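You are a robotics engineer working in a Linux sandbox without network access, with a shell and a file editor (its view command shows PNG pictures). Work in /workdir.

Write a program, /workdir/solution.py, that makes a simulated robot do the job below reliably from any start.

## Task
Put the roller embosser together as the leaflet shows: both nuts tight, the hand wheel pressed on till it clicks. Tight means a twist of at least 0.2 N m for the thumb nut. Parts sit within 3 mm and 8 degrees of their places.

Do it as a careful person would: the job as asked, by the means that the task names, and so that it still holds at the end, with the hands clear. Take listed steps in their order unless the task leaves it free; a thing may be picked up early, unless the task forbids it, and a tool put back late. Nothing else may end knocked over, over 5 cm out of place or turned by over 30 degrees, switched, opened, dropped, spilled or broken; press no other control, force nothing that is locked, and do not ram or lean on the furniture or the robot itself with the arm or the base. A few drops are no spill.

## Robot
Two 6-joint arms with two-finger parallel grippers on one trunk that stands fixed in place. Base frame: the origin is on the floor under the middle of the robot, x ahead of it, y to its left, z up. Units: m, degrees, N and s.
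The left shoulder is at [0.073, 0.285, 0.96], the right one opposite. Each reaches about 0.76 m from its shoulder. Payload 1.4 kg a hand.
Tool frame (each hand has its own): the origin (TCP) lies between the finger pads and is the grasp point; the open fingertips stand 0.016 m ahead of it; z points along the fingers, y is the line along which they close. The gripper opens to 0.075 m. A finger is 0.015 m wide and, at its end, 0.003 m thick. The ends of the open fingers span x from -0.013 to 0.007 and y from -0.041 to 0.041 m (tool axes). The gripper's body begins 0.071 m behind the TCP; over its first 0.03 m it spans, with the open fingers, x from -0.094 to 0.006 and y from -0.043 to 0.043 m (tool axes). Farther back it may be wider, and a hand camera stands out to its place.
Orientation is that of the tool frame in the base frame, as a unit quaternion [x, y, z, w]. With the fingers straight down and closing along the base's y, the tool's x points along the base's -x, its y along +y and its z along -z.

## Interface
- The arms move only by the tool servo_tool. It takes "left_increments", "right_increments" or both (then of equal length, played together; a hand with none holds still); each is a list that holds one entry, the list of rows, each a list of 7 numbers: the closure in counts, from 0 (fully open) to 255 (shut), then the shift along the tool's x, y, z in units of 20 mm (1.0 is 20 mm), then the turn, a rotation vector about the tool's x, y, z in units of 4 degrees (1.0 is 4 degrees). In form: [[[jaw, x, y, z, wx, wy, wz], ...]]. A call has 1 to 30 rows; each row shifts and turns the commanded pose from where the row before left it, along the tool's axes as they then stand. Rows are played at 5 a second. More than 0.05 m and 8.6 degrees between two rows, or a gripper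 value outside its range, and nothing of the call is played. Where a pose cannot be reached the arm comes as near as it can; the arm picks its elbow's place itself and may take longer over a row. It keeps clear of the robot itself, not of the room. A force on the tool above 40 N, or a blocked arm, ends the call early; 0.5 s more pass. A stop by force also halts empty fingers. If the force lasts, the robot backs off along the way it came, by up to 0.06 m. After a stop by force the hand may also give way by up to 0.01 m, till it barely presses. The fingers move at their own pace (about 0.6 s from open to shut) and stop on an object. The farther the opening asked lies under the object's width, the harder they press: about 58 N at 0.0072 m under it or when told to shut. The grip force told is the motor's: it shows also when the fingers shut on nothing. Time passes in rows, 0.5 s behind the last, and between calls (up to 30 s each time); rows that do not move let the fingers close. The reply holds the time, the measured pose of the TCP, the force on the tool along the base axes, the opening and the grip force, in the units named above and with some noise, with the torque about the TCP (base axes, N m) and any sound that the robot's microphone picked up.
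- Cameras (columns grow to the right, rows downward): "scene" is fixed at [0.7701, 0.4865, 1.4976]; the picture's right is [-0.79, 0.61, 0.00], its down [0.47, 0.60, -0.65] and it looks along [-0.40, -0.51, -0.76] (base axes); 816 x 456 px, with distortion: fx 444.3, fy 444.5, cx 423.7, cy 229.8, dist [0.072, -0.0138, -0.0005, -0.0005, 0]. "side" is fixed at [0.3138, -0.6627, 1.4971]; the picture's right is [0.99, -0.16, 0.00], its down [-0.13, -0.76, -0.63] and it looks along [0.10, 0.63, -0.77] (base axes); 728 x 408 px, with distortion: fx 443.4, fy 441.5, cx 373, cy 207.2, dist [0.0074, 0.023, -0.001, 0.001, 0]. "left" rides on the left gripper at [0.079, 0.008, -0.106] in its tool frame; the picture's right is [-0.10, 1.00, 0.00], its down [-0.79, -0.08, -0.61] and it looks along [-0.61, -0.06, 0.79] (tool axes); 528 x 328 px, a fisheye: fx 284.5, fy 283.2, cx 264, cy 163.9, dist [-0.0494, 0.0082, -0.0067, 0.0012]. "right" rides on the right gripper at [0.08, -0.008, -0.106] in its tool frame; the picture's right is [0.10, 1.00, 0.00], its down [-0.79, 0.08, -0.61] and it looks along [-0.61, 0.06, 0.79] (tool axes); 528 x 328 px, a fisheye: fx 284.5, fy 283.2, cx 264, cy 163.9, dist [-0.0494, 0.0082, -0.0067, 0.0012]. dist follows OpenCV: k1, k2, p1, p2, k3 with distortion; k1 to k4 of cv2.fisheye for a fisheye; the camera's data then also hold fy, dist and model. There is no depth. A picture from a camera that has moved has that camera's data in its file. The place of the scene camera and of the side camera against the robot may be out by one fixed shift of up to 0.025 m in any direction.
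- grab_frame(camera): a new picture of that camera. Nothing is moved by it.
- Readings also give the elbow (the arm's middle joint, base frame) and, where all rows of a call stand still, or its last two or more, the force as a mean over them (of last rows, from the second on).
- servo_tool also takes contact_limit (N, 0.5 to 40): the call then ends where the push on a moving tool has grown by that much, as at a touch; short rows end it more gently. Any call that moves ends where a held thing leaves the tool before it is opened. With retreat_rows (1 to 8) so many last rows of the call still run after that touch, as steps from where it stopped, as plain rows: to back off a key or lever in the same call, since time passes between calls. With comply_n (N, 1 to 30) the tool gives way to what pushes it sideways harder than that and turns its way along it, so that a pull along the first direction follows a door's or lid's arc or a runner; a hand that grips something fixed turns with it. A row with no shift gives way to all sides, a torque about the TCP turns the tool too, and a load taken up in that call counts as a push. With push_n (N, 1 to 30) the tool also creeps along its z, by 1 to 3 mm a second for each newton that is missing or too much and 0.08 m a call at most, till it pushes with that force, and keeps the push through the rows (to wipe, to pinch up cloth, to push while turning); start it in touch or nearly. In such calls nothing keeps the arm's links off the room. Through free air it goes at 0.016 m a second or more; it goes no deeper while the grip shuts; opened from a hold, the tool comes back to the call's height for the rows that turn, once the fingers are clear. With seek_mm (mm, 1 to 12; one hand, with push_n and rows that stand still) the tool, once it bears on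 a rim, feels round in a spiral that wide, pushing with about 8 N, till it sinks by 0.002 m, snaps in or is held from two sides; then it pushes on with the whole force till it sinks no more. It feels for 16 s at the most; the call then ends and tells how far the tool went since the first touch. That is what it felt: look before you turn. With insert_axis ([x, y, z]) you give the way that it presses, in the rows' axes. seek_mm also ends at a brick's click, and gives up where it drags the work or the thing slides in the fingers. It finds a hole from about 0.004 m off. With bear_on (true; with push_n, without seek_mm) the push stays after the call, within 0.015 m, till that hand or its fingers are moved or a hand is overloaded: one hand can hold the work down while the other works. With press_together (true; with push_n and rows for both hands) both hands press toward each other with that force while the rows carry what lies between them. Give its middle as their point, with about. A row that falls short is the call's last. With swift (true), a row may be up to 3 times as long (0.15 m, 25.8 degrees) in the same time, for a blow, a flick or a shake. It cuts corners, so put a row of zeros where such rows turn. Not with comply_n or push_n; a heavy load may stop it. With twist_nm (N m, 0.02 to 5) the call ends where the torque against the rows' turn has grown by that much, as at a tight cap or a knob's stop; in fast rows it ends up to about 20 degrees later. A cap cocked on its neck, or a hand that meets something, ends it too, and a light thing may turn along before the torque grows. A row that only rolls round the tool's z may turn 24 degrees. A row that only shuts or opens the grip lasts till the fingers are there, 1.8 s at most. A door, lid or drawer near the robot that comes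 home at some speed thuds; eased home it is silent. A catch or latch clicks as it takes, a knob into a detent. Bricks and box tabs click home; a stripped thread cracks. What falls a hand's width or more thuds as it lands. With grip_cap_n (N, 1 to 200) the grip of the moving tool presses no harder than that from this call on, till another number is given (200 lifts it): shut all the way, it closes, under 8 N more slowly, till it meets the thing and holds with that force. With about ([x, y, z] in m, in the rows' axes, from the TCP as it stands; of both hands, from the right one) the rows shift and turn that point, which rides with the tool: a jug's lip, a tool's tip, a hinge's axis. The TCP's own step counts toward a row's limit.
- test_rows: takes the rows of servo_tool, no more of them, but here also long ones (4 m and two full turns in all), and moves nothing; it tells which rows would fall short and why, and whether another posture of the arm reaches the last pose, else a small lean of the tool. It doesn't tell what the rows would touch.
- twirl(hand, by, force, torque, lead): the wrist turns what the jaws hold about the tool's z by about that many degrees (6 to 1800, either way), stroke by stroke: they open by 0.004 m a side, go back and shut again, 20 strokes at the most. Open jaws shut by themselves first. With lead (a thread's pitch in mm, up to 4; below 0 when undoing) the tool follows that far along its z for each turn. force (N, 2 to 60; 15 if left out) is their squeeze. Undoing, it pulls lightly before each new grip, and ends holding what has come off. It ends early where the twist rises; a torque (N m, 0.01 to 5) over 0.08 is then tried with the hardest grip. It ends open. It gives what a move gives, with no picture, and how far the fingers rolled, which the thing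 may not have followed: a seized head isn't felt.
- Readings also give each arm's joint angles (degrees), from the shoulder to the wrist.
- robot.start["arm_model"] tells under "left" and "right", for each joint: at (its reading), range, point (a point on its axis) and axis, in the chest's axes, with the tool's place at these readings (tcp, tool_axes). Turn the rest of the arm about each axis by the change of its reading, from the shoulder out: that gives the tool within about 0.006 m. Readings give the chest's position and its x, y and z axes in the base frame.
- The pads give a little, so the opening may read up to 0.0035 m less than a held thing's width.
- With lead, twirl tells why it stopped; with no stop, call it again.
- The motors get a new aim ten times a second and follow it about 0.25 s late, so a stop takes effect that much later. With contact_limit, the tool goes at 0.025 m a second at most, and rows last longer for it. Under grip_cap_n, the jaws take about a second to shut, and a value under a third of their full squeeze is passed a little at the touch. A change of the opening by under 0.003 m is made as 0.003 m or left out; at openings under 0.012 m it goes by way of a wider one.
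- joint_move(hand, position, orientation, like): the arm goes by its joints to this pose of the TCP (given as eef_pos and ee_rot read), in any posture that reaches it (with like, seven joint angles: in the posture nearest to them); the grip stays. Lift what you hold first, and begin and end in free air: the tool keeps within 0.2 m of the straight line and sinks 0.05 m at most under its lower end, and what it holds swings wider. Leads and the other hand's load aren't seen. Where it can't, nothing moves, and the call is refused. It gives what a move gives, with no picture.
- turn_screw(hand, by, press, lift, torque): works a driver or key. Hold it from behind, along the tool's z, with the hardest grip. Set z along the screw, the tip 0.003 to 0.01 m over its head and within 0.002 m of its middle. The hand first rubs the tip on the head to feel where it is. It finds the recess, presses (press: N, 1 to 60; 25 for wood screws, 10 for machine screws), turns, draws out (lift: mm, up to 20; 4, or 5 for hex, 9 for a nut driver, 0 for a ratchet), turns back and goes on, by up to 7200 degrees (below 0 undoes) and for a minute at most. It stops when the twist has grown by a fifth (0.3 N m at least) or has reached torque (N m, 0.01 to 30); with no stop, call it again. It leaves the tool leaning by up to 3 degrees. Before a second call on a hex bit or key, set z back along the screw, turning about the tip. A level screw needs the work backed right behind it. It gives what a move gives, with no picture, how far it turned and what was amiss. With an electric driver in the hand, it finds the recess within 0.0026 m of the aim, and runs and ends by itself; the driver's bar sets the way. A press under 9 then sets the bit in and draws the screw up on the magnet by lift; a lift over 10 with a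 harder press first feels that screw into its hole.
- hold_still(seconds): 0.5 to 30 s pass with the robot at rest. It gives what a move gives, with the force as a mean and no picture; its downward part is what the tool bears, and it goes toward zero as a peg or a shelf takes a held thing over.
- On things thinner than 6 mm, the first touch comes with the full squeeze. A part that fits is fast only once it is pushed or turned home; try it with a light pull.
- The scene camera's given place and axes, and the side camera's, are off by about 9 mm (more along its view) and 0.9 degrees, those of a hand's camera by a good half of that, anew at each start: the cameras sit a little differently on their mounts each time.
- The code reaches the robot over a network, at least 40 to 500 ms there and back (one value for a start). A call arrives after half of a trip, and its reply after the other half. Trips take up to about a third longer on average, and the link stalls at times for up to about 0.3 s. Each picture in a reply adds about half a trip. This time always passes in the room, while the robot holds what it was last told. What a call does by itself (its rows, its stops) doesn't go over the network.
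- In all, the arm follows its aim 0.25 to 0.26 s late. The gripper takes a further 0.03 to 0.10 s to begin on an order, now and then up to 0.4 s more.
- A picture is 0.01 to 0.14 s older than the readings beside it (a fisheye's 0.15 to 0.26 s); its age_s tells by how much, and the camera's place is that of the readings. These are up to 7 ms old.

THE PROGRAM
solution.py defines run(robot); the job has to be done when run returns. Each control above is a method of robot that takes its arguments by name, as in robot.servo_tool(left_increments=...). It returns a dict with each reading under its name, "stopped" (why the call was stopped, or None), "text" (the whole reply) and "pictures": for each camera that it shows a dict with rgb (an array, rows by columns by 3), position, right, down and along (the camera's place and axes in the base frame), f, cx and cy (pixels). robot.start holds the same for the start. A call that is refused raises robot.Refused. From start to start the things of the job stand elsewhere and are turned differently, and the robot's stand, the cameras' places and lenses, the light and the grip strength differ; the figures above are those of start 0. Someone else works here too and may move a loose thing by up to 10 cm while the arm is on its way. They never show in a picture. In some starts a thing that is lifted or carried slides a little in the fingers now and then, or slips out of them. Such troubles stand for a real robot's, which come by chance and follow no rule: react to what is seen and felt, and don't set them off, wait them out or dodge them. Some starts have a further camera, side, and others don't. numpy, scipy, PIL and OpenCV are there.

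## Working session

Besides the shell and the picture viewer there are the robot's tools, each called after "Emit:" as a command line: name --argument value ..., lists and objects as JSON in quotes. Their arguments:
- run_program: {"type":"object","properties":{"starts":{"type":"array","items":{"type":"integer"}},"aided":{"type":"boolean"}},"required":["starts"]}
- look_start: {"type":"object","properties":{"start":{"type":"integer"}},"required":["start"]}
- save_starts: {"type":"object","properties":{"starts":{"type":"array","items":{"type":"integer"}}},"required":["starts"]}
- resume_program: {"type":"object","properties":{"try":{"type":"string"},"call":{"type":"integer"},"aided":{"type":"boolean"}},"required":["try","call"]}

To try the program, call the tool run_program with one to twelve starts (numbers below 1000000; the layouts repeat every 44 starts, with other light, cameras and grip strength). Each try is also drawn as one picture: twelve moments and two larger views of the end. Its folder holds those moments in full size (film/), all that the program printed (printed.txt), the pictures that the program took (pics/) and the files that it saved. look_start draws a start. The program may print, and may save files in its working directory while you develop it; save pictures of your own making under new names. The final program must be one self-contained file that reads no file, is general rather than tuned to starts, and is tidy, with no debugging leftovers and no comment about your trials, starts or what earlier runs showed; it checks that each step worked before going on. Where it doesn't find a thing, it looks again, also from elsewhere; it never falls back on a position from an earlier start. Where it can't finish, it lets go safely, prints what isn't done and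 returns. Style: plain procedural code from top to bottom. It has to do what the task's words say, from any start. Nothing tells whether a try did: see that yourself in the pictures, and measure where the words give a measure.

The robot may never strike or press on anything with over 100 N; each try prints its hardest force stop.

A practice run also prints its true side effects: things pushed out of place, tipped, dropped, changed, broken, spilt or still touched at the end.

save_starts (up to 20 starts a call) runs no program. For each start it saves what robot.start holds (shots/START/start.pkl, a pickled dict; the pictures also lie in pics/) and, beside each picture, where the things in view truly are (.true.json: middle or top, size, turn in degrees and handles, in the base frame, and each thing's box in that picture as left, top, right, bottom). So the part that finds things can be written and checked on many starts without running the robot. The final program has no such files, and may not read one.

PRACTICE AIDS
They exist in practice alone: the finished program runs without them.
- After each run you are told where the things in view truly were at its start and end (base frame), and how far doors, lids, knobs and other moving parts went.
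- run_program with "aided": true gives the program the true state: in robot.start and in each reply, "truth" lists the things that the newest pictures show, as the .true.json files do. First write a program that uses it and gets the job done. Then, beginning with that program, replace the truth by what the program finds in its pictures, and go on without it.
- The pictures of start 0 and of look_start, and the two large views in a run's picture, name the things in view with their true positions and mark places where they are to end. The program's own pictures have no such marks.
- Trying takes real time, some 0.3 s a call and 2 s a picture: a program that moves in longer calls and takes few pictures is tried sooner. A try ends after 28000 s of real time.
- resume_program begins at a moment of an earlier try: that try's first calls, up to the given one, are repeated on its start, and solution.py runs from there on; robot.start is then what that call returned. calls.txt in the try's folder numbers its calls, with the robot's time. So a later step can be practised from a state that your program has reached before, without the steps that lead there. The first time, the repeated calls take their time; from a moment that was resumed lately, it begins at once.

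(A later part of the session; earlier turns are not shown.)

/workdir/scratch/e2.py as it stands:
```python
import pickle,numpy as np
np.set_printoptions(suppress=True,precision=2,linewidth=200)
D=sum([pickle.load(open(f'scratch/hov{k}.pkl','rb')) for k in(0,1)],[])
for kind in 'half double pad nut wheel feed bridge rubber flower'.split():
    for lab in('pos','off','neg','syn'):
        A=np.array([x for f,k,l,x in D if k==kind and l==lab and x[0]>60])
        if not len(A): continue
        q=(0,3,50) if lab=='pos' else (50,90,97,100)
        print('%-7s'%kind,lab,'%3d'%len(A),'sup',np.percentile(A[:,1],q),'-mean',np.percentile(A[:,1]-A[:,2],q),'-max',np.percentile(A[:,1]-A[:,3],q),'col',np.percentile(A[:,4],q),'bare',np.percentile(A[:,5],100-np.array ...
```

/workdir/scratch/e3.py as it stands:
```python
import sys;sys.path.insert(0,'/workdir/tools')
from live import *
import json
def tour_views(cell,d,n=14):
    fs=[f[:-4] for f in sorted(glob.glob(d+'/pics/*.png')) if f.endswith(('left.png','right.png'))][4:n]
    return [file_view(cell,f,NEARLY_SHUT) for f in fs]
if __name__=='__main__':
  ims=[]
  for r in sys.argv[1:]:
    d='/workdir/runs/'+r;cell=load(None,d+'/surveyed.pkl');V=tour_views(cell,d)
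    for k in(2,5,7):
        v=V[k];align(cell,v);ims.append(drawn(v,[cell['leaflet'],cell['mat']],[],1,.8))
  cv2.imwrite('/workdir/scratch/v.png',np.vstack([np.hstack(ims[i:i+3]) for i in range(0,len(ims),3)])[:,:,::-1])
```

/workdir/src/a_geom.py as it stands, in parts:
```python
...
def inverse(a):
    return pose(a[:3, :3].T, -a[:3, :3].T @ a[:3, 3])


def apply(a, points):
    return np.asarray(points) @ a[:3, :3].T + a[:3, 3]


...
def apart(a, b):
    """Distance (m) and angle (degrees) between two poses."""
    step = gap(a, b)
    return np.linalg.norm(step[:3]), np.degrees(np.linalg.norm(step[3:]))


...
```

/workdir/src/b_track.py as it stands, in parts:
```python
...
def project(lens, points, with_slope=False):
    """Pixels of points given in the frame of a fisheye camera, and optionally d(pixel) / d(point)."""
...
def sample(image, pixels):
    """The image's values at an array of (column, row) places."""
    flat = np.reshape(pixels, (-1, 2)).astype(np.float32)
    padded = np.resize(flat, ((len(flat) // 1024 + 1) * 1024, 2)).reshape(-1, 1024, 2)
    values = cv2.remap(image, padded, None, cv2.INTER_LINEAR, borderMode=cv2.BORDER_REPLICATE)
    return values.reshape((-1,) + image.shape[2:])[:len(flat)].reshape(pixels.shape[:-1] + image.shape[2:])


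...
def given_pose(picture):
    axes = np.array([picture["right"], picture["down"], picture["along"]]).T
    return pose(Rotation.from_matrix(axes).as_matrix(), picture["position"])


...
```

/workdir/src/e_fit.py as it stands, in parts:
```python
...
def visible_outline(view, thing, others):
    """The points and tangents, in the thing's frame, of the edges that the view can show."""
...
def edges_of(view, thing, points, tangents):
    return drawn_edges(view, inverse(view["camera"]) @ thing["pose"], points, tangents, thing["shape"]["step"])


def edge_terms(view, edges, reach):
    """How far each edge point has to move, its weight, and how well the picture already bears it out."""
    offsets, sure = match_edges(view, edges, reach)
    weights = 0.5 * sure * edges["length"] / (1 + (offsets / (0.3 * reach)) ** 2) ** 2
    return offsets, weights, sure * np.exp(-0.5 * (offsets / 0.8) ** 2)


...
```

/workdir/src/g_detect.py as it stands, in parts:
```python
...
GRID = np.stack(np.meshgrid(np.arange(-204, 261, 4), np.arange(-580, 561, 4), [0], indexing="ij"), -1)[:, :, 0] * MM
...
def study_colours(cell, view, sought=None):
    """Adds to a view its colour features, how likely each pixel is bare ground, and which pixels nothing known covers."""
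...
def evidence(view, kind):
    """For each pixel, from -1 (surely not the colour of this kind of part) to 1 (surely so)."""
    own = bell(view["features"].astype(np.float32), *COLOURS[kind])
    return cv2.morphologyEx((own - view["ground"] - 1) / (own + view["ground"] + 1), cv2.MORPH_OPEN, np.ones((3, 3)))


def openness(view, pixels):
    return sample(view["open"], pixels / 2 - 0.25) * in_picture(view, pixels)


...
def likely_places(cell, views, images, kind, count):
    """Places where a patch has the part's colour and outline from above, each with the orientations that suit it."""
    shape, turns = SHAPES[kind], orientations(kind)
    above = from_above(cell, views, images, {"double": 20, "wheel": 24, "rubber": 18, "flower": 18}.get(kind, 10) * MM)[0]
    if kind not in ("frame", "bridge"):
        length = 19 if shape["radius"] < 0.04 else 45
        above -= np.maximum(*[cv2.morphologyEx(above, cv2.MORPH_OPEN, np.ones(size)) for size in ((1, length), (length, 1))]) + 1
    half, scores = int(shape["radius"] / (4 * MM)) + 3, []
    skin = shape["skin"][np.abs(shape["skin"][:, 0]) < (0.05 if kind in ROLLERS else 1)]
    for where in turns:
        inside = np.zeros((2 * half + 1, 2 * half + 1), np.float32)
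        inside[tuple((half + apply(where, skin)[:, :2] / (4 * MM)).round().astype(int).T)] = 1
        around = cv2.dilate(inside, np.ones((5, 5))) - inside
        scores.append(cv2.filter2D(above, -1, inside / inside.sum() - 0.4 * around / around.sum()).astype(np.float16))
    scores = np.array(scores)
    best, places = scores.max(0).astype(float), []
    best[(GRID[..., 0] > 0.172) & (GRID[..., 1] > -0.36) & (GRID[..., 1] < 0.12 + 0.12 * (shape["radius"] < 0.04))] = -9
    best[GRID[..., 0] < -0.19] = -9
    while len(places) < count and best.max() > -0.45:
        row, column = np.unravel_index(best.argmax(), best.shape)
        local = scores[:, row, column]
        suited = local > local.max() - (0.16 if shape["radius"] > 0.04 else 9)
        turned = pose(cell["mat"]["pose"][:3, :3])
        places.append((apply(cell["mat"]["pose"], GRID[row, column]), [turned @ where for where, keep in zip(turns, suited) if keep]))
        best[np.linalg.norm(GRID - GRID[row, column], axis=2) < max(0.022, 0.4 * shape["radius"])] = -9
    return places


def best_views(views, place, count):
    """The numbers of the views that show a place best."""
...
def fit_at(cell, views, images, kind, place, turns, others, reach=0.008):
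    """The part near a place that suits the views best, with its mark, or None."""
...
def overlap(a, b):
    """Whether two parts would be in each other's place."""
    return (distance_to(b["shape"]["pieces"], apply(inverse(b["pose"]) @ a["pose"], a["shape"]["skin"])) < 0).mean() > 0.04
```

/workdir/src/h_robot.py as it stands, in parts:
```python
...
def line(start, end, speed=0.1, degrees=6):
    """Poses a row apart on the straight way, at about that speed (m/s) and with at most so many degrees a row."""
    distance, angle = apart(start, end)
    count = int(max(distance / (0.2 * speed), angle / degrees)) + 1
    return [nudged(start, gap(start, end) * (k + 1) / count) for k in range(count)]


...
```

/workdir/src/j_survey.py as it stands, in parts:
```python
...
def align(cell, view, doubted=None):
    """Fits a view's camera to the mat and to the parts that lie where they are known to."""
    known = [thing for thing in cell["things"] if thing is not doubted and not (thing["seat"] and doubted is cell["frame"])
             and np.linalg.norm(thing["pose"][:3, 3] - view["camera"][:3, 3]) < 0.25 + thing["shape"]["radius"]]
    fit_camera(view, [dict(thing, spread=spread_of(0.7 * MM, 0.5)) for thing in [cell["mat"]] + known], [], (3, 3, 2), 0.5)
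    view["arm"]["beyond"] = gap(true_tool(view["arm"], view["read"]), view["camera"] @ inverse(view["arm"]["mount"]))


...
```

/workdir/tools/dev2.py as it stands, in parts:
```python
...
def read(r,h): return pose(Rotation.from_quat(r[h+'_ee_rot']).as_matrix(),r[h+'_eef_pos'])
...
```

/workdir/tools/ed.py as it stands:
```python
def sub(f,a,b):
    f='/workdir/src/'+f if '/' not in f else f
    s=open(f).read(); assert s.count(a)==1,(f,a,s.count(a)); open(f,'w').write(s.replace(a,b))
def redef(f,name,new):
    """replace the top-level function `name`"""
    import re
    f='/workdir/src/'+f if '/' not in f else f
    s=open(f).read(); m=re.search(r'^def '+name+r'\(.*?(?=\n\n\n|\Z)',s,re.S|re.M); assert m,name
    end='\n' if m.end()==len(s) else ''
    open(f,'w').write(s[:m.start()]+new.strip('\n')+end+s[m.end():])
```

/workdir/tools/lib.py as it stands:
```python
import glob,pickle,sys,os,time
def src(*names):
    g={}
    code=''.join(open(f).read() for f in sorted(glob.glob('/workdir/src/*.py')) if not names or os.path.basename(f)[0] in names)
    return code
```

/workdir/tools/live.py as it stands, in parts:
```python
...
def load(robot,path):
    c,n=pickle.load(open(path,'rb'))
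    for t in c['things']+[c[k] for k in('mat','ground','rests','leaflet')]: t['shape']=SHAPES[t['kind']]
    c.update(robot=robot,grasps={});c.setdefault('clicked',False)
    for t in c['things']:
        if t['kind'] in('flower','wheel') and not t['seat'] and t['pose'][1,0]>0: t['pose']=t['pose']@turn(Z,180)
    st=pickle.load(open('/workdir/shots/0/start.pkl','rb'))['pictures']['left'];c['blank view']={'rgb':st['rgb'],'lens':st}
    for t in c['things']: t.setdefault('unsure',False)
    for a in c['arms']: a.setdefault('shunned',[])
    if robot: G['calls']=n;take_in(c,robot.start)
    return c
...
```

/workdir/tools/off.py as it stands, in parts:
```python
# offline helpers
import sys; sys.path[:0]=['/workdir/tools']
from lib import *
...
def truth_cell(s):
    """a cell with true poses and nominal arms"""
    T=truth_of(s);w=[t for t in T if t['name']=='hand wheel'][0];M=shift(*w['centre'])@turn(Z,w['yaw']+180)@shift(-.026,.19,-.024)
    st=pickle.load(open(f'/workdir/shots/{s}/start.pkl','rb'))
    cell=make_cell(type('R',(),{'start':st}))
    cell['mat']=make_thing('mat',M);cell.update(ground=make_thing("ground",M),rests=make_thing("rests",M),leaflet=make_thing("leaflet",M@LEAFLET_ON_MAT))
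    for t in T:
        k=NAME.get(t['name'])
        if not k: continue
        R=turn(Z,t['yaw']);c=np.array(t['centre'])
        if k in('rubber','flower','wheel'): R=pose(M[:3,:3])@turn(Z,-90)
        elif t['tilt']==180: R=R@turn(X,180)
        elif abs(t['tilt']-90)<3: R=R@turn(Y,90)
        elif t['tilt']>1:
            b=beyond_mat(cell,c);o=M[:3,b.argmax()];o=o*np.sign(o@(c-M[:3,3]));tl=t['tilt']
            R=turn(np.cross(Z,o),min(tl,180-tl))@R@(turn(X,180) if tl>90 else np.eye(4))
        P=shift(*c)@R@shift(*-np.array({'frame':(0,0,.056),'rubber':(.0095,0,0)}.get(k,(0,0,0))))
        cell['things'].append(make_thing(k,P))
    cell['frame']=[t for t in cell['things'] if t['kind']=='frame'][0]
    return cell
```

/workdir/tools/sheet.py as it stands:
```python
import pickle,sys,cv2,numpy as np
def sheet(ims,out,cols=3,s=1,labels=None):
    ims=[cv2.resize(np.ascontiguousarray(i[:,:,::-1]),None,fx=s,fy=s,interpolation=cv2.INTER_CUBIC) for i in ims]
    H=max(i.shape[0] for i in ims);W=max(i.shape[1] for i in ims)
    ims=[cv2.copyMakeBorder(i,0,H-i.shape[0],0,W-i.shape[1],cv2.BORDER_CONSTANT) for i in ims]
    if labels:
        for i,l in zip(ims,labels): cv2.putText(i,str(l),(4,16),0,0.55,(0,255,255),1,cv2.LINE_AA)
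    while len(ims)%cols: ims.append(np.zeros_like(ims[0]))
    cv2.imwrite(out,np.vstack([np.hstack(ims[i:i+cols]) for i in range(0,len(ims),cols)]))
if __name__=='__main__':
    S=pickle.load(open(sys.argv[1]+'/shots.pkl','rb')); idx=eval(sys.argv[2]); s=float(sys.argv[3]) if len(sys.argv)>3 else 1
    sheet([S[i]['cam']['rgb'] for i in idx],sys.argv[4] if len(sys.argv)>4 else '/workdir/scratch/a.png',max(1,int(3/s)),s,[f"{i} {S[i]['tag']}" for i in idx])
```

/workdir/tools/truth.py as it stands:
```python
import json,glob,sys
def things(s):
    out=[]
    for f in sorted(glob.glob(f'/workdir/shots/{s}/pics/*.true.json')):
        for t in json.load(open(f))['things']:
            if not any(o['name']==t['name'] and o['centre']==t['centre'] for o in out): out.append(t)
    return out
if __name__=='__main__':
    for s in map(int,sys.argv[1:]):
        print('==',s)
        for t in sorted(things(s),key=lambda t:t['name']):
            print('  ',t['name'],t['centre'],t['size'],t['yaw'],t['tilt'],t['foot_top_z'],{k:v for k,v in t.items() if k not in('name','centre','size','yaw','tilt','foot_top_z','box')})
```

View /workdir/scratch/v.png

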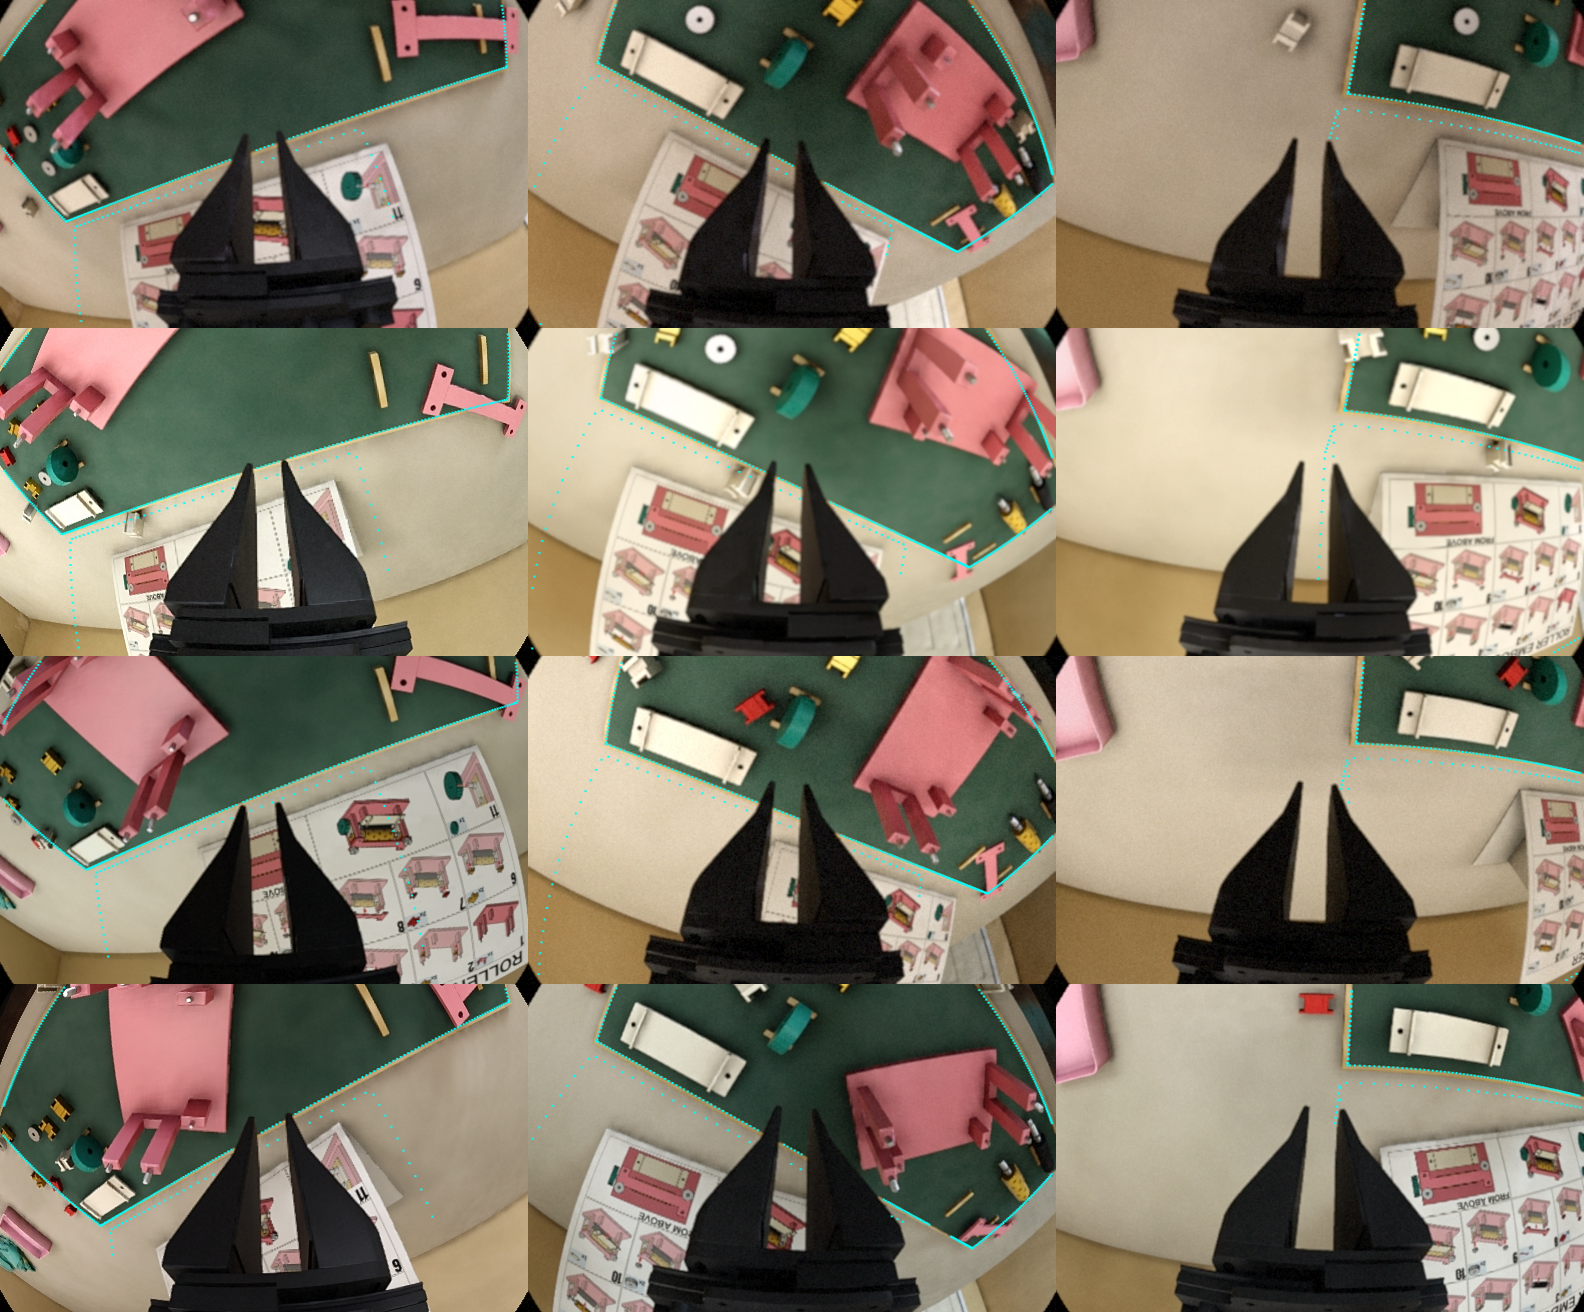

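```bash
cd /workdir; python3 - <<'E'
import json,glob,collections
c=collections.Counter()
for f in glob.glob('shots/*/pics/*scene.true.json'):
    T=json.load(open(f));T=T if isinstance(T,list) else T.get('things',T)
    for t in T: c[t['name']]+=1
print(c)
E
cat > scratch/e4.py <<'E'
import sys;sys.path.insert(0,'/workdir/tools')
from off import *
import json
ims=[]
for s in range(44):
    cell=truth_cell(s);M=cell['mat']['pose'];p=pickle.load(open(f'/workdir/shots/{s}/start.pkl','rb'))['pictures']
    p=p.get('side') or p['scene']
    g=np.stack(np.meshgrid(np.arange(-.5,.5,.0038),np.arange(.42,.08,-.0038)),-1)
    P=apply(M,np.c_[g[...,1].ravel(),-g[...,0].ravel(),np.full(g[...,0].size,-.009)])
    L=apply(inverse(given_pose(p)),P)
    K=np.array([[p['f'],0,p['cx']],[0,p['fy'],p['cy']],[0,0,1]])
    u=cv2.projectPoints(L,np.zeros(3),np.zeros(3),K,np.array(p['dist'],float))[0].reshape(g.shape)
    im=sample(p['rgb'],u).copy();cv2.putText(im,str(s),(2,12),0,.45,(255,0,0),1)
    for y in(-.38,.14): cv2.line(im,(int((.5-y)/.0038),60),(int((.5-y)/.0038),72),(0,0,255))
    ims.append(im)
ims+=[ims[0]*0]*4
cv2.imwrite('/workdir/scratch/v.png',np.vstack([np.hstack(ims[i:i+6]) for i in range(0,48,6)])[:,:,::-1])
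E
python3 scratch/e4.py
```

```text
Counter({'half bearing': 192, 'double bearing': 96, 'spring pad': 96, 'thumb nut': 96, 'embosser frame': 48, 'rubber roller': 48, 'flower roller': 48, 'top bridge': 48, 'feed plate': 48, 'hand wheel': 48})
```

View /workdir/scratch/v.png

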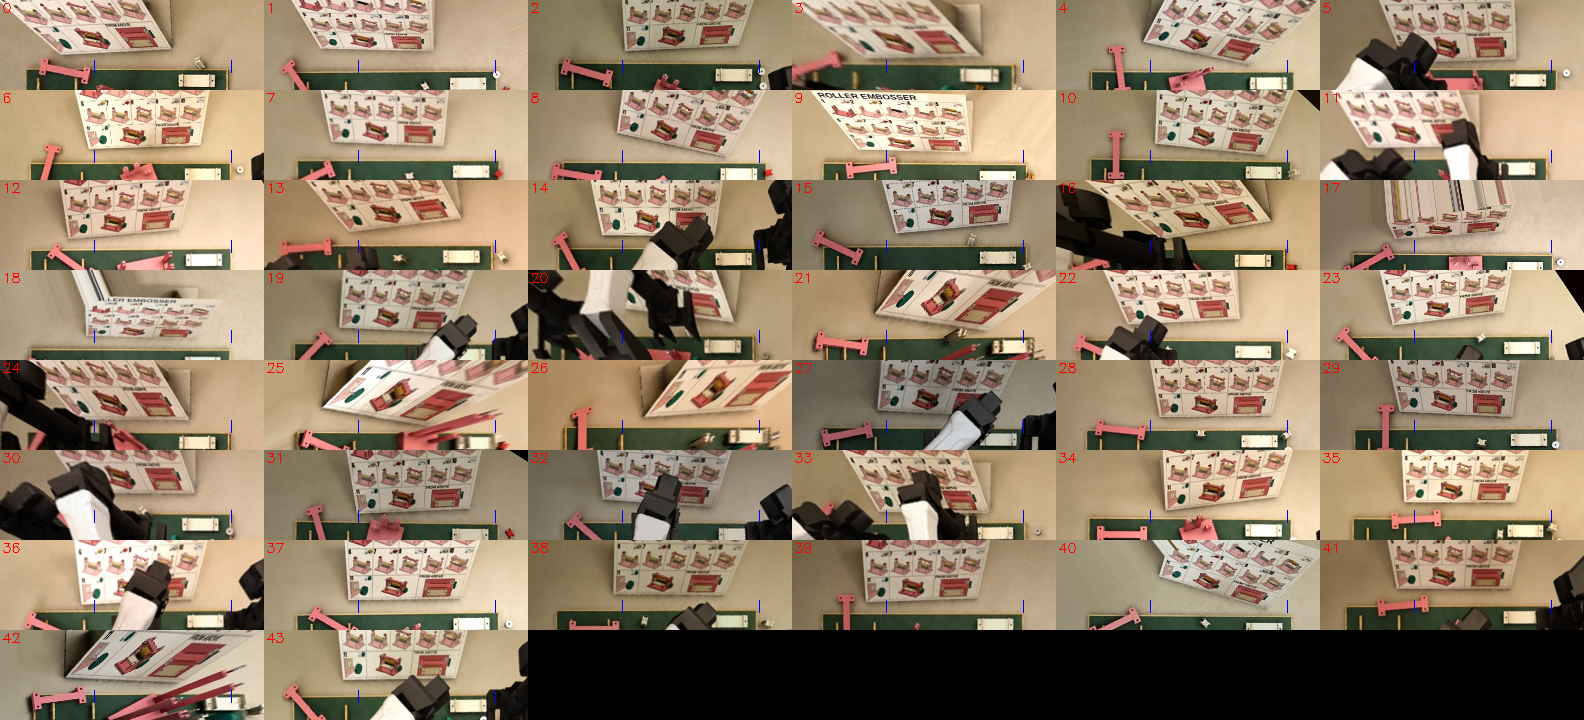

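```bash
cd /workdir; python3 - <<'E'
import sys;sys.path.insert(0,'tools')
from ed import *
sub('g_detect.py',"""    best[(GRID[..., 0] > 0.172) & (GRID[..., 1] > -0.36) & (GRID[..., 1] < 0.12 + 0.12 * (shape["radius"] < 0.04))] = -9
    best[GRID[..., 0] < -0.19] = -9
""","""    best -= 12 * np.maximum(GRID[..., 0] - 0.17, 0) + 9 * (GRID[..., 0] < -0.19)
""")
E
cat > scratch/e5.py <<'E'
from e3 import *
def feats(cell,V,t):
    ks=best_views(V,t['pose'][:3,3],3);tot=0;S=0;B=0;W=1e-6
    for v in [V[k] for k in ks]:
        e=edges_of(v,t,*visible_outline(v,t,cell['things']))
        if e['length'].sum()>10:
            S=S+np.array([edge_terms(v,dict(e,pixels=e['pixels']+d),2)[2]@e['length'] for d in [0]+[r*np.array([np.cos(a),np.sin(a)]) for r in(4,7) for a in np.arange(8)*np.pi/4+r]]);tot+=e['length'].sum()
        px=project(v['lens'],apply(inverse(v['camera'])@t['pose'],t['shape']['skin'][::5]));w=openness(v,px)
        B+=sample(v['ground']/(v['ground']+20),px)@w;W+=w.sum()
    if not tot: return None
    S/=tot
    return [tot,t['support'],S[0]-S[1:].mean(),S[0]-S[1:].max(),t['colour'],B/W]
out=[]
for d in sorted(glob.glob('/workdir/runs/03[4569]_*'))[int(sys.argv[1])::2]:
    if not os.path.exists(d+'/surveyed.pkl'): continue
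    cell=load(None,d+'/surveyed.pkl');V=tour_views(cell,d);All=list(cell['things'])
    for v in V: align(cell,v)
    for kind in('half','double','pad','nut','wheel','feed'):
        own=[t for t in All if t['kind']==kind];cell['things']=[t for t in All if t['kind']!=kind]
        for v in V: study_colours(cell,v)
        I=[evidence(v,kind) for v in V]
        for n,(place,turns) in enumerate(likely_places(cell,V,I,kind,len(own)+4)):
            t=fit_at(cell,V,I,kind,place,turns,cell['things'],0.02 if kind=='double' else .008)
            if not t or any(overlap(t,o) for o in cell['things']): continue
            dd=min([apart(t['pose'],o['pose'])[0] for o in own]+[1]);x=feats(cell,V,t)
            if x: out.append((d[14:],kind,'pos' if dd<.007 else 'neg' if dd>.03 else 'off',x,n,apply(inverse(cell['mat']['pose']),t['pose'][:3,3])*1000))
    pickle.dump(out,open('/workdir/scratch/far%s.pkl'%sys.argv[1],'wb'))
E
cd scratch; export OMP_NUM_THREADS=1 OPENBLAS_NUM_THREADS=1; time (python3 e5.py 0 & python3 e5.py 1; wait); cd ..; sed 's/hov{k}/far{k}/; s/for f,k,l,x in D/for f,k,l,x,*_ in D/; s/A\[:,1\]-A\[:,2\]/A[:,2]/; s/A\[:,1\]-A\[:,3\]/A[:,3]/' scratch/e2.py > scratch/e6.py; python3 scratch/e6.py
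```

```text
half    pos 128 sup [0.18 0.39 0.53] -mean [0.06 0.24 0.37] -max [0.   0.1  0.27] col [-0.51 -0.18  0.45] bare [0.42 0.11 0.03]
half    off  93 sup [0.19 0.27 0.29 0.6 ] -mean [0.07 0.11 0.13 0.31] -max [-0.    0.04  0.07  0.08] col [0.05 0.27 0.37 0.5 ] bare [0.29 0.14 0.08 0.06]
half    neg   2 sup [0.29 0.29 0.29 0.29] -mean [0.13 0.18 0.19 0.19] -max [0.07 0.1  0.11 0.11] col [-0.57 -0.55 -0.55 -0.55] bare [0.41 0.34 0.33 0.32]
double  pos 101 sup [0.33 0.36 0.52] -mean [0.16 0.19 0.36] -max [0.04 0.06 0.27] col [-0.74 -0.45  0.24] bare [0.77 0.73 0.34]
double  off   5 sup [0.39 0.51 0.51 0.51] -mean [0.16 0.37 0.37 0.37] -max [0.06 0.31 0.31 0.31] col [-0.08  0.14  0.19  0.22] bare [0.49 0.33 0.27 0.25]
double  neg  27 sup [0.26 0.48 0.53 0.63] -mean [0.11 0.28 0.37 0.49] -max [0.02 0.17 0.24 0.24] col [-0.31  0.27  0.52  0.59] bare [0.57 0.09 0.02 0.01]
pad     pos  66 sup [0.16 0.3  0.53] -mean [0.08 0.19 0.41] -max [-0.04  0.08  0.3 ] col [0.05 0.18 0.56] bare [0.23 0.14 0.  ]
pad     off 126 sup [0.18 0.27 0.31 0.34] -mean [0.07 0.16 0.18 0.23] -max [-0.    0.05  0.08  0.16] col [0.04 0.23 0.37 0.41] bare [0.26 0.14 0.11 0.06]
nut     pos  64 sup [0.3  0.51 0.77] -mean [0.15 0.42 0.63] -max [-0.25  0.34  0.52] col [-0.31 -0.23  0.48] bare [0.62 0.52 0.19]
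nut     off  11 sup [0.24 0.28 0.32 0.34] -mean [0.12 0.15 0.15 0.15] -max [0.01 0.06 0.06 0.06] col [0.38 0.48 0.48 0.48] bare [0.33 0.22 0.16 0.14]
nut     neg  38 sup [0.26 0.39 0.44 0.55] -mean [0.14 0.25 0.28 0.32] -max [0.01 0.1  0.17 0.21] col [-0.49  0.71  0.83  0.97] bare [0.5  0.07 0.04 0.02]
wheel   pos  35 sup [0.15 0.29 0.61] -mean [0.03 0.15 0.49] -max [-0.05 -0.04  0.41] col [0.54 0.57 0.79] bare [0.14 0.11 0.01]
wheel   off 122 sup [0.18 0.26 0.3  0.33] -mean [0.05 0.16 0.19 0.2 ] -max [-0.03  0.07  0.1   0.13] col [0.19 0.42 0.51 0.61] bare [0.29 0.21 0.18 0.11]
wheel   neg   3 sup [0.19 0.26 0.27 0.28] -mean [0.11 0.11 0.11 0.11] -max [0.02 0.02 0.02 0.02] col [-0.07  0.07  0.1   0.11] bare [0.32 0.26 0.25 0.25]
feed    pos  32 sup [0.5  0.56 0.65] -mean [0.32 0.38 0.46] -max [0.21 0.26 0.3 ] col [0.68 0.79 1.09] bare [0.13 0.01 0.  ]
feed    off  64 sup [0.34 0.4  0.42 0.42] -mean [0.21 0.26 0.28 0.29] -max [0.07 0.14 0.17 0.22] col [0.59 0.66 0.71 0.75] bare [0.16 0.15 0.14 0.14]
feed    neg  61 sup [0.24 0.26 0.28 0.3 ] -mean [0.12 0.16 0.18 0.18] -max [0.04 0.09 0.1  0.12] col [0.22 0.31 0.35 0.4 ] bare [0.34 0.3  0.29 0.22]
real	3m59.429s
user	7m52.948s
sys	0m1.207s
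```

```bash
cd /workdir; cat > scratch/d3.py <<'E'
import glob,re,sys
for f in sorted(glob.glob('runs/03[4-9]_*/log.txt')+glob.glob('runs/04*/log.txt')):
    L=[l for l in open(f).read().split('\n') if 'stops so' not in l]
    for i,l in enumerate(L):
        if 'DROPPED' in l or 'SLIP' in l:
            nxt=[]
            for x in L[i+1:]:
                if '==== SEAT' in x or 'take True' in x: break
                nxt.append(x)
            s=[x for x in nxt if 'SEARCHED' in x];h=sum('hover' in x for x in nxt)
            t=re.findall(r'\[ *(\d+)\., *(-?\d+)\., *(\d+)\.\]\), (\d+)',s[0]) if s else []
            if len(s)!=1 or h>1 or int(t[0][2])>775 or int(t[0][3])%90>5: print(f[5:17],l[:45],'| searches',len(s),'hovers',h,t[:3])
E
python3 scratch/d3.py; cat runs/039*/log.txt | grep -c "DROPPED"; cat runs/039*/log.txt | grep -c "SLIP"
```

```text
44
1Traceback (most recent call last):
  File "/workdir/scratch/d3.py", line 12, in <module>
    if len(s)!=1 or h>1 or int(t[0][2])>775 or int(t[0][3])%90>5: print(f[5:17],l[:45],'| searches',len(s),'hovers',h,t[:3])
                               ~^^^
IndexError: list index out of range
```

```bash
cd /workdir; sed -i 's/if len(s)!=1 or h>1 or int/if s and not t: continue\n            if len(s)!=1 or h>1 or int/' scratch/d3.py; python3 scratch/d3.py | cut -c1-210
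```

```text
039_start576 [294] DROPPED half at [343.7  138.76 878.55] | searches 2 hovers 2 [('278', '68', '747', '90'), ('346', '142', '780', '0'), ('277', '71', '749', '90')]
039_start576 [678] DROPPED wheel at [467.2  -30.43 893.56] | searches 4 hovers 0 [('466', '-16', '754', '90'), ('466', '-15', '756', '0')]
039_start581 [680] DROPPED wheel at [485.77 -74.92 896.37] | searches 4 hovers 0 [('522', '-120', '754', '90'), ('523', '-121', '756', '180')]
039_start582 [419] DROPPED nut at [ 432.13 -268.83  790.97 | searches 1 hovers 2 [('413', '-288', '746', '15'), ('413', '-286', '745', '0')]
039_start583 [646] DROPPED wheel at [ 474.4 -138.3  796.3] | searches 3 hovers 3 [('476', '-138', '771', '0'), ('474', '-140', '773', '90')]
039_start587 [400] DROPPED double at [566.2    0.58 871.53 | searches 4 hovers 0 [('630', '13', '747', '90'), ('631', '11', '749', '90'), ('435', '2', '802', '0')]
039_start591 [265] DROPPED half at [292.93 -83.19 840.07] | searches 3 hovers 1 [('237', '340', '756', '90'), ('304', '-123', '762', '152'), ('407', '3', '780', '0')]
039_start597 [115] DROPPED double at [203.88 -69.96 790.47 | searches 1 hovers 1 [('189', '-77', '759', '26'), ('188', '-75', '760', '25')]
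039_start599 [343] DROPPED half at [414.31 -41.72 882.14] | searches 1 hovers 2 [('338', '-157', '755', '90'), ('414', '-47', '780', '0'), ('338', '-159', '758', '90')]
```

```bash
cd /workdir; for r in 036_start152:7 036_start322:4 039_start576:4 039_start576:7 039_start583:7 039_start597:4 039_start599:5 039_start587:2; do k=${r#*:}; echo "$r: $(awk "/SEAT $k /,/SEAT $((k+1)) /" runs/${r%:*}/log.txt | grep -E 'put_in|NOT SIT|take|slip_past|DROPPED' | sed 's/^\[[0-9]*\] *//' | cut -c1-28 | tr '\n' '|')"; done; python3 - <<'E'
import glob,pickle,sys
sys.path.insert(0,'tools')
for d in sorted(glob.glob('runs/039*')):
    fs=sorted(glob.glob(d+'/*look.view'),key=lambda f:int(f.split('/')[-1].split('_')[0]))
    L=open(d+'/log.txt').read()
    if 'PRESSED' not in L: continue
    T=pickle.load(open(fs[-1],'rb'))['truth']
    print(d,'DROPPED wheel' in L,[(t['name'][:8],t['yaw'],t['tilt']) for t in T if t['name'] in('hand wheel','embosser frame')],[t for t in T if t['name']=='hand wheel'][0].keys())
E
```

```text
036_start152:7: take True w 18.5 [-0.5   0. |take True w 18.5 [-0.23  0. |slip_past_collar 3.0 -> 4.0|put_in True|DOES NOT SIT|take True w 18.2 [0.46 0.   |slip_past_collar 3.0 -> 3.2|put_in True|
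036_start322:4: take True w 30.8 [ 0.99  0. |take True w 18.5 [-1.2   0. |slip_past_collar 0.7 -> 3.2|put_in True|DOES NOT SIT|take True w 18.5 [-0.79  0. |slip_past_collar 0.5 -> 2.3|put_in True|
039_start576:4: take True w 18.5 [-0.75  0. |slip_past_collar 0.5 -> 5.8|put_in True|DOES NOT SIT|take True w 18.5 [ 0.74  0. |slip_past_collar 0.5 -> 0.7|put_in True|
039_start576:7: take True w 18.5 [ 0.5   0. |DROPPED half at [343.7  138.|DOES NOT SIT|take True w 30.8 [1.9  0.   |take True w 18.3 [ 1.45  0. |slip_past_collar 3.6 -> 4.6|put_in True|DOES NOT SIT|take True w 18.5 [-0.61  0. |slip_past_collar 3.0 -> 3.0|put_in True|
039_start583:7: take True w 18.3 [ 0.21  0. |slip_past_collar 3.2 -> 4.7|put_in True|DOES NOT SIT|take False w 33.0 False|
039_start597:4: take True w 18.5 [-0.44  0. |slip_past_collar 0.5 -> 45.9|put_in True|DOES NOT SIT|take True w 18.3 [1.61 0.   |slip_past_collar 0.5 -> 0.2|put_in True|
039_start599:5: take False w 36.5 False|take True w 29.3 [-0.8   0. |put_in True|DOES NOT SIT|take True w 29.3 [-0.62  0. |put_in True|
039_start587:2: take True w 29.1 [-1.37  0. |DROPPED rubber at [401.55 23|take True w 29.1 [-0.46  0. |put_in True|DOES NOT SIT|take True w 29.5 [-2.1   0. |put_in True|
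runs/039_start582 False [('embosser', 123.0, 0), ('hand whe', -147.0, 90)] dict_keys(['name', 'centre', 'size', 'yaw', 'tilt', 'foot_top_z'])
runs/039_start584 False [('embosser', 123.0, 0), ('hand whe', 33.0, 90)] dict_keys(['name', 'centre', 'size', 'yaw', 'tilt', 'foot_top_z'])
runs/039_start593 True [('embosser', 120.0, 0), ('hand whe', -150.0, 90)] dict_keys(['name', 'centre', 'size', 'yaw', 'tilt', 'foot_top_z'])
runs/039_start597 False [('embosser', 112.0, 0), ('hand whe', -157.0, 90)] dict_keys(['name', 'centre', 'size', 'yaw', 'tilt', 'foot_top_z'])
```

```bash
cd /workdir; grep -E '^\[(24[89]|25[0-5])\]' runs/039_start590/moves.txt; grep -n "take False" runs/03[4-9]*/log.txt | grep -v start590 | cut -c1-80; for r in $(grep -l "take False" runs/039*/log.txt | grep -v 590); do for c in $(grep "take False" $r | sed 's/^\[\([0-9]*\)\].*/\1/'); do echo $r $c $(grep -B3 "^\[$c\] take" $r | grep -o "PLAN [a-z]*\|hover.\{12\}"); awk -v c=$c -F'[][]' '$2>c-6 && $2<=c-1' ${r%log.txt}moves.txt; done; done | cut -c1-120
```

```text
[248] l [372.4 366.  810.2] tilt 4 F [1.4, -0.1, -0.3] w 40.2
[250] l [372.7 369.6 787.8] tilt 3 F [-3.0, -3.1, 0.9] w 40.2
[251] l [374.1 369.7 769.5] tilt 3 F [-0.3, -0.1, 1.4] w 40.2
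[252] l [372.5 369.3 767.5] tilt 3 F [0.1, 0.3, -0.2] w 40.2
[253] l [372.  369.3 767.5] tilt 4 F [0.9, 0.4, 0.3] w 35.5
[254] l [371.9 369.7 767.5] tilt 4 F [0.8, 0.6, 0.3] w 39.4
[255] l [371.  369.7 804.4] tilt 4 F [0.8, -0.6, -1.6] w 39.4
runs/036_start176/log.txt:116:[158] take False w 38.0 False
runs/036_start322/log.txt:62:[91] take False w 39.3 False
runs/036_start517/log.txt:42:[73] take False w 44.2 False
runs/039_start581/log.txt:65:[99] take False w 39.3 False
runs/039_start582/log.txt:304:[406] take False w 39.9 False
runs/039_start583/log.txt:66:[105] take False w 39.4 False
runs/039_start583/log.txt:118:[168] take False w 51.0 False
runs/039_start583/log.txt:121:[177] take False w 46.2 False
runs/039_start583/log.txt:219:[289] take False w 33.0 False
runs/039_start587/log.txt:51:[85] take False w 56.7 False
runs/039_start591/log.txt:106:[144] take False w 51.5 False
runs/039_start599/log.txt:176:[279] take False w 36.5 False
runs/039_start581/log.txt 99 PLAN rubber hover True 0.48 [
[94] l [421.1 233.6 788.9] tilt 2 F [0.2, 0.7, 0.7] w 40.5
[95] l [421.6 233.7 769.8] tilt 2 F [-0.3, 0.7, 0.5] w 40.5
[96] l [420.  233.3 769.3] tilt 2 F [1.5, -0.6, -0.6] w 40.5
[97] l [421.1 233.5 769.3] tilt 2 F [1.2, -0.2, -1.0] w 35.4
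[98] l [421.2 233.5 769.5] tilt 2 F [0.7, -0.5, -0.1] w 39.3
runs/039_start582/log.txt 406 PLAN nut hover True 0.82 [
[401] r [ 473.9 -306.8  775.3] tilt 16 F [-6.5, 0.1, 1.0] w 40.3
[402] r [ 472.8 -305.5  762.1] tilt 16 F [-8.3, 0.3, 2.3] w 40.1
[404] r [ 473.6 -303.7  762.2] tilt 16 F [2.3, -0.2, 2.0] w 0.0
[405] r [ 470.5 -308.4  762.9] tilt 16 F [2.1, -1.4, 2.0] w 39.9
runs/039_start583/log.txt 105 PLAN rubber hover True 0.39 [
[100] l [353.7 269.2 788. ] tilt 1 F [-0.9, 1.1, 0.9] w 40.5
[101] l [354.4 268.9 768.9] tilt 1 F [-0.1, 1.2, 0.8] w 40.5
[102] l [352.2 268.9 768.2] tilt 1 F [1.0, 0.9, -0.2] w 40.5
[103] l [353.8 269.1 768.2] tilt 1 F [0.3, 0.3, -0.2] w 35.2
[104] l [352.8 268.8 768.2] tilt 1 F [0.3, 1.3, -0.2] w 39.4
runs/039_start583/log.txt 168 PLAN double hover True 0.47 [
[163] r [ 353.5 -340.1  786.9] tilt 40 F [-1.1, -0.8, -1.7] w 51.5
[164] r [ 342.9 -341.8  771.6] tilt 40 F [2.3, -0.6, -0.4] w 51.5
[166] r [ 342.7 -342.5  771.9] tilt 40 F [2.1, -0.1, -0.6] w 0.0
[167] r [ 342.8 -342.5  772.2] tilt 40 F [0.3, 0.2, -1.2] w 51.0
runs/039_start583/log.txt 177 PLAN double hover True 0.43 [
[172] r [ 353.3 -349.6  782.9] tilt 25 F [0.0, 0.0, 0.3] w 46.2
[173] r [ 351.1 -349.1  782.9] tilt 25 F [3.7, -0.4, -0.1] w 46.2
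[174] r [ 345.6 -345.7  765.4] tilt 25 F [-5.1, 0.6, 2.8] w 46.2
[175] r [ 346.2 -348.4  767.7] tilt 25 F [-5.5, 1.0, 3.1] w 0.0
[176] r [ 341.4 -340.8  773.2] tilt 27 F [0.7, 0.7, 3.6] w 46.2
runs/039_start583/log.txt 289 PLAN half
[284] r [345.5  88.5 861.7] tilt 11 F [2.4, 3.0, 1.8] w 33.2
[285] r [347.5  90.4 845.7] tilt 11 F [-5.5, -5.6, -0.5] w 33.2
[286] r [347.3  90.7 843.8] tilt 11 F [-1.7, -2.4, -0.7] w 33.2
[287] r [347.   90.3 841.6] tilt 11 F [0.3, 0.8, 0.5] w 26.0
[288] r [346.9  90.4 841.6] tilt 11 F [0.7, 0.1, 0.7] w 33.0
runs/039_start587/log.txt 85 PLAN half hover True 0.52 [
[81] r [ 474.4 -114.   783.4] tilt 3 F [3.2, 2.4, 0.0] w 56.4
[82] r [ 473.6 -113.7  764.7] tilt 3 F [-1.1, -0.4, 1.0] w 56.4
[83] r [ 473.3 -114.   764.6] tilt 3 F [-1.6, -1.1, 0.6] w 45.6
[84] r [ 473.3 -114.1  764.6] tilt 3 F [0.9, 1.4, 0.9] w 56.7
runs/039_start591/log.txt 144 PLAN double hover True 0.46 [
[139] r [ 271.5 -294.   786.7] tilt 39 F [0.3, 0.3, -0.3] w 51.3
[140] r [ 261.8 -295.3  775.1] tilt 38 F [-0.2, -0.2, 1.0] w 51.3
[141] r [ 260.  -295.5  773.6] tilt 39 F [1.2, 1.0, -1.4] w 51.3
[142] r [ 258.9 -296.   773.7] tilt 39 F [1.3, 0.2, 0.0] w 18.6
[143] r [ 258.9 -295.9  773.7] tilt 39 F [-0.5, 0.8, 0.8] w 51.5
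runs/039_start599/log.txt 279 PLAN flower hover True 0.49 [
[274] l [332.4 303.6 784.1] tilt 3 F [4.5, -0.1, -1.3] w 36.5
[275] l [331.6 302.9 766.6] tilt 4 F [-1.4, -0.6, 0.5] w 36.5
[276] l [331.9 304.5 765.6] tilt 3 F [0.1, -0.2, -0.2] w 36.5
[277] l [331.6 304.4 765.6] tilt 3 F [-0.3, 0.0, 0.6] w 35.3
[278] l [331.2 304.4 765.5] tilt 3 F [0.2, 0.6, -0.1] w 36.5
```

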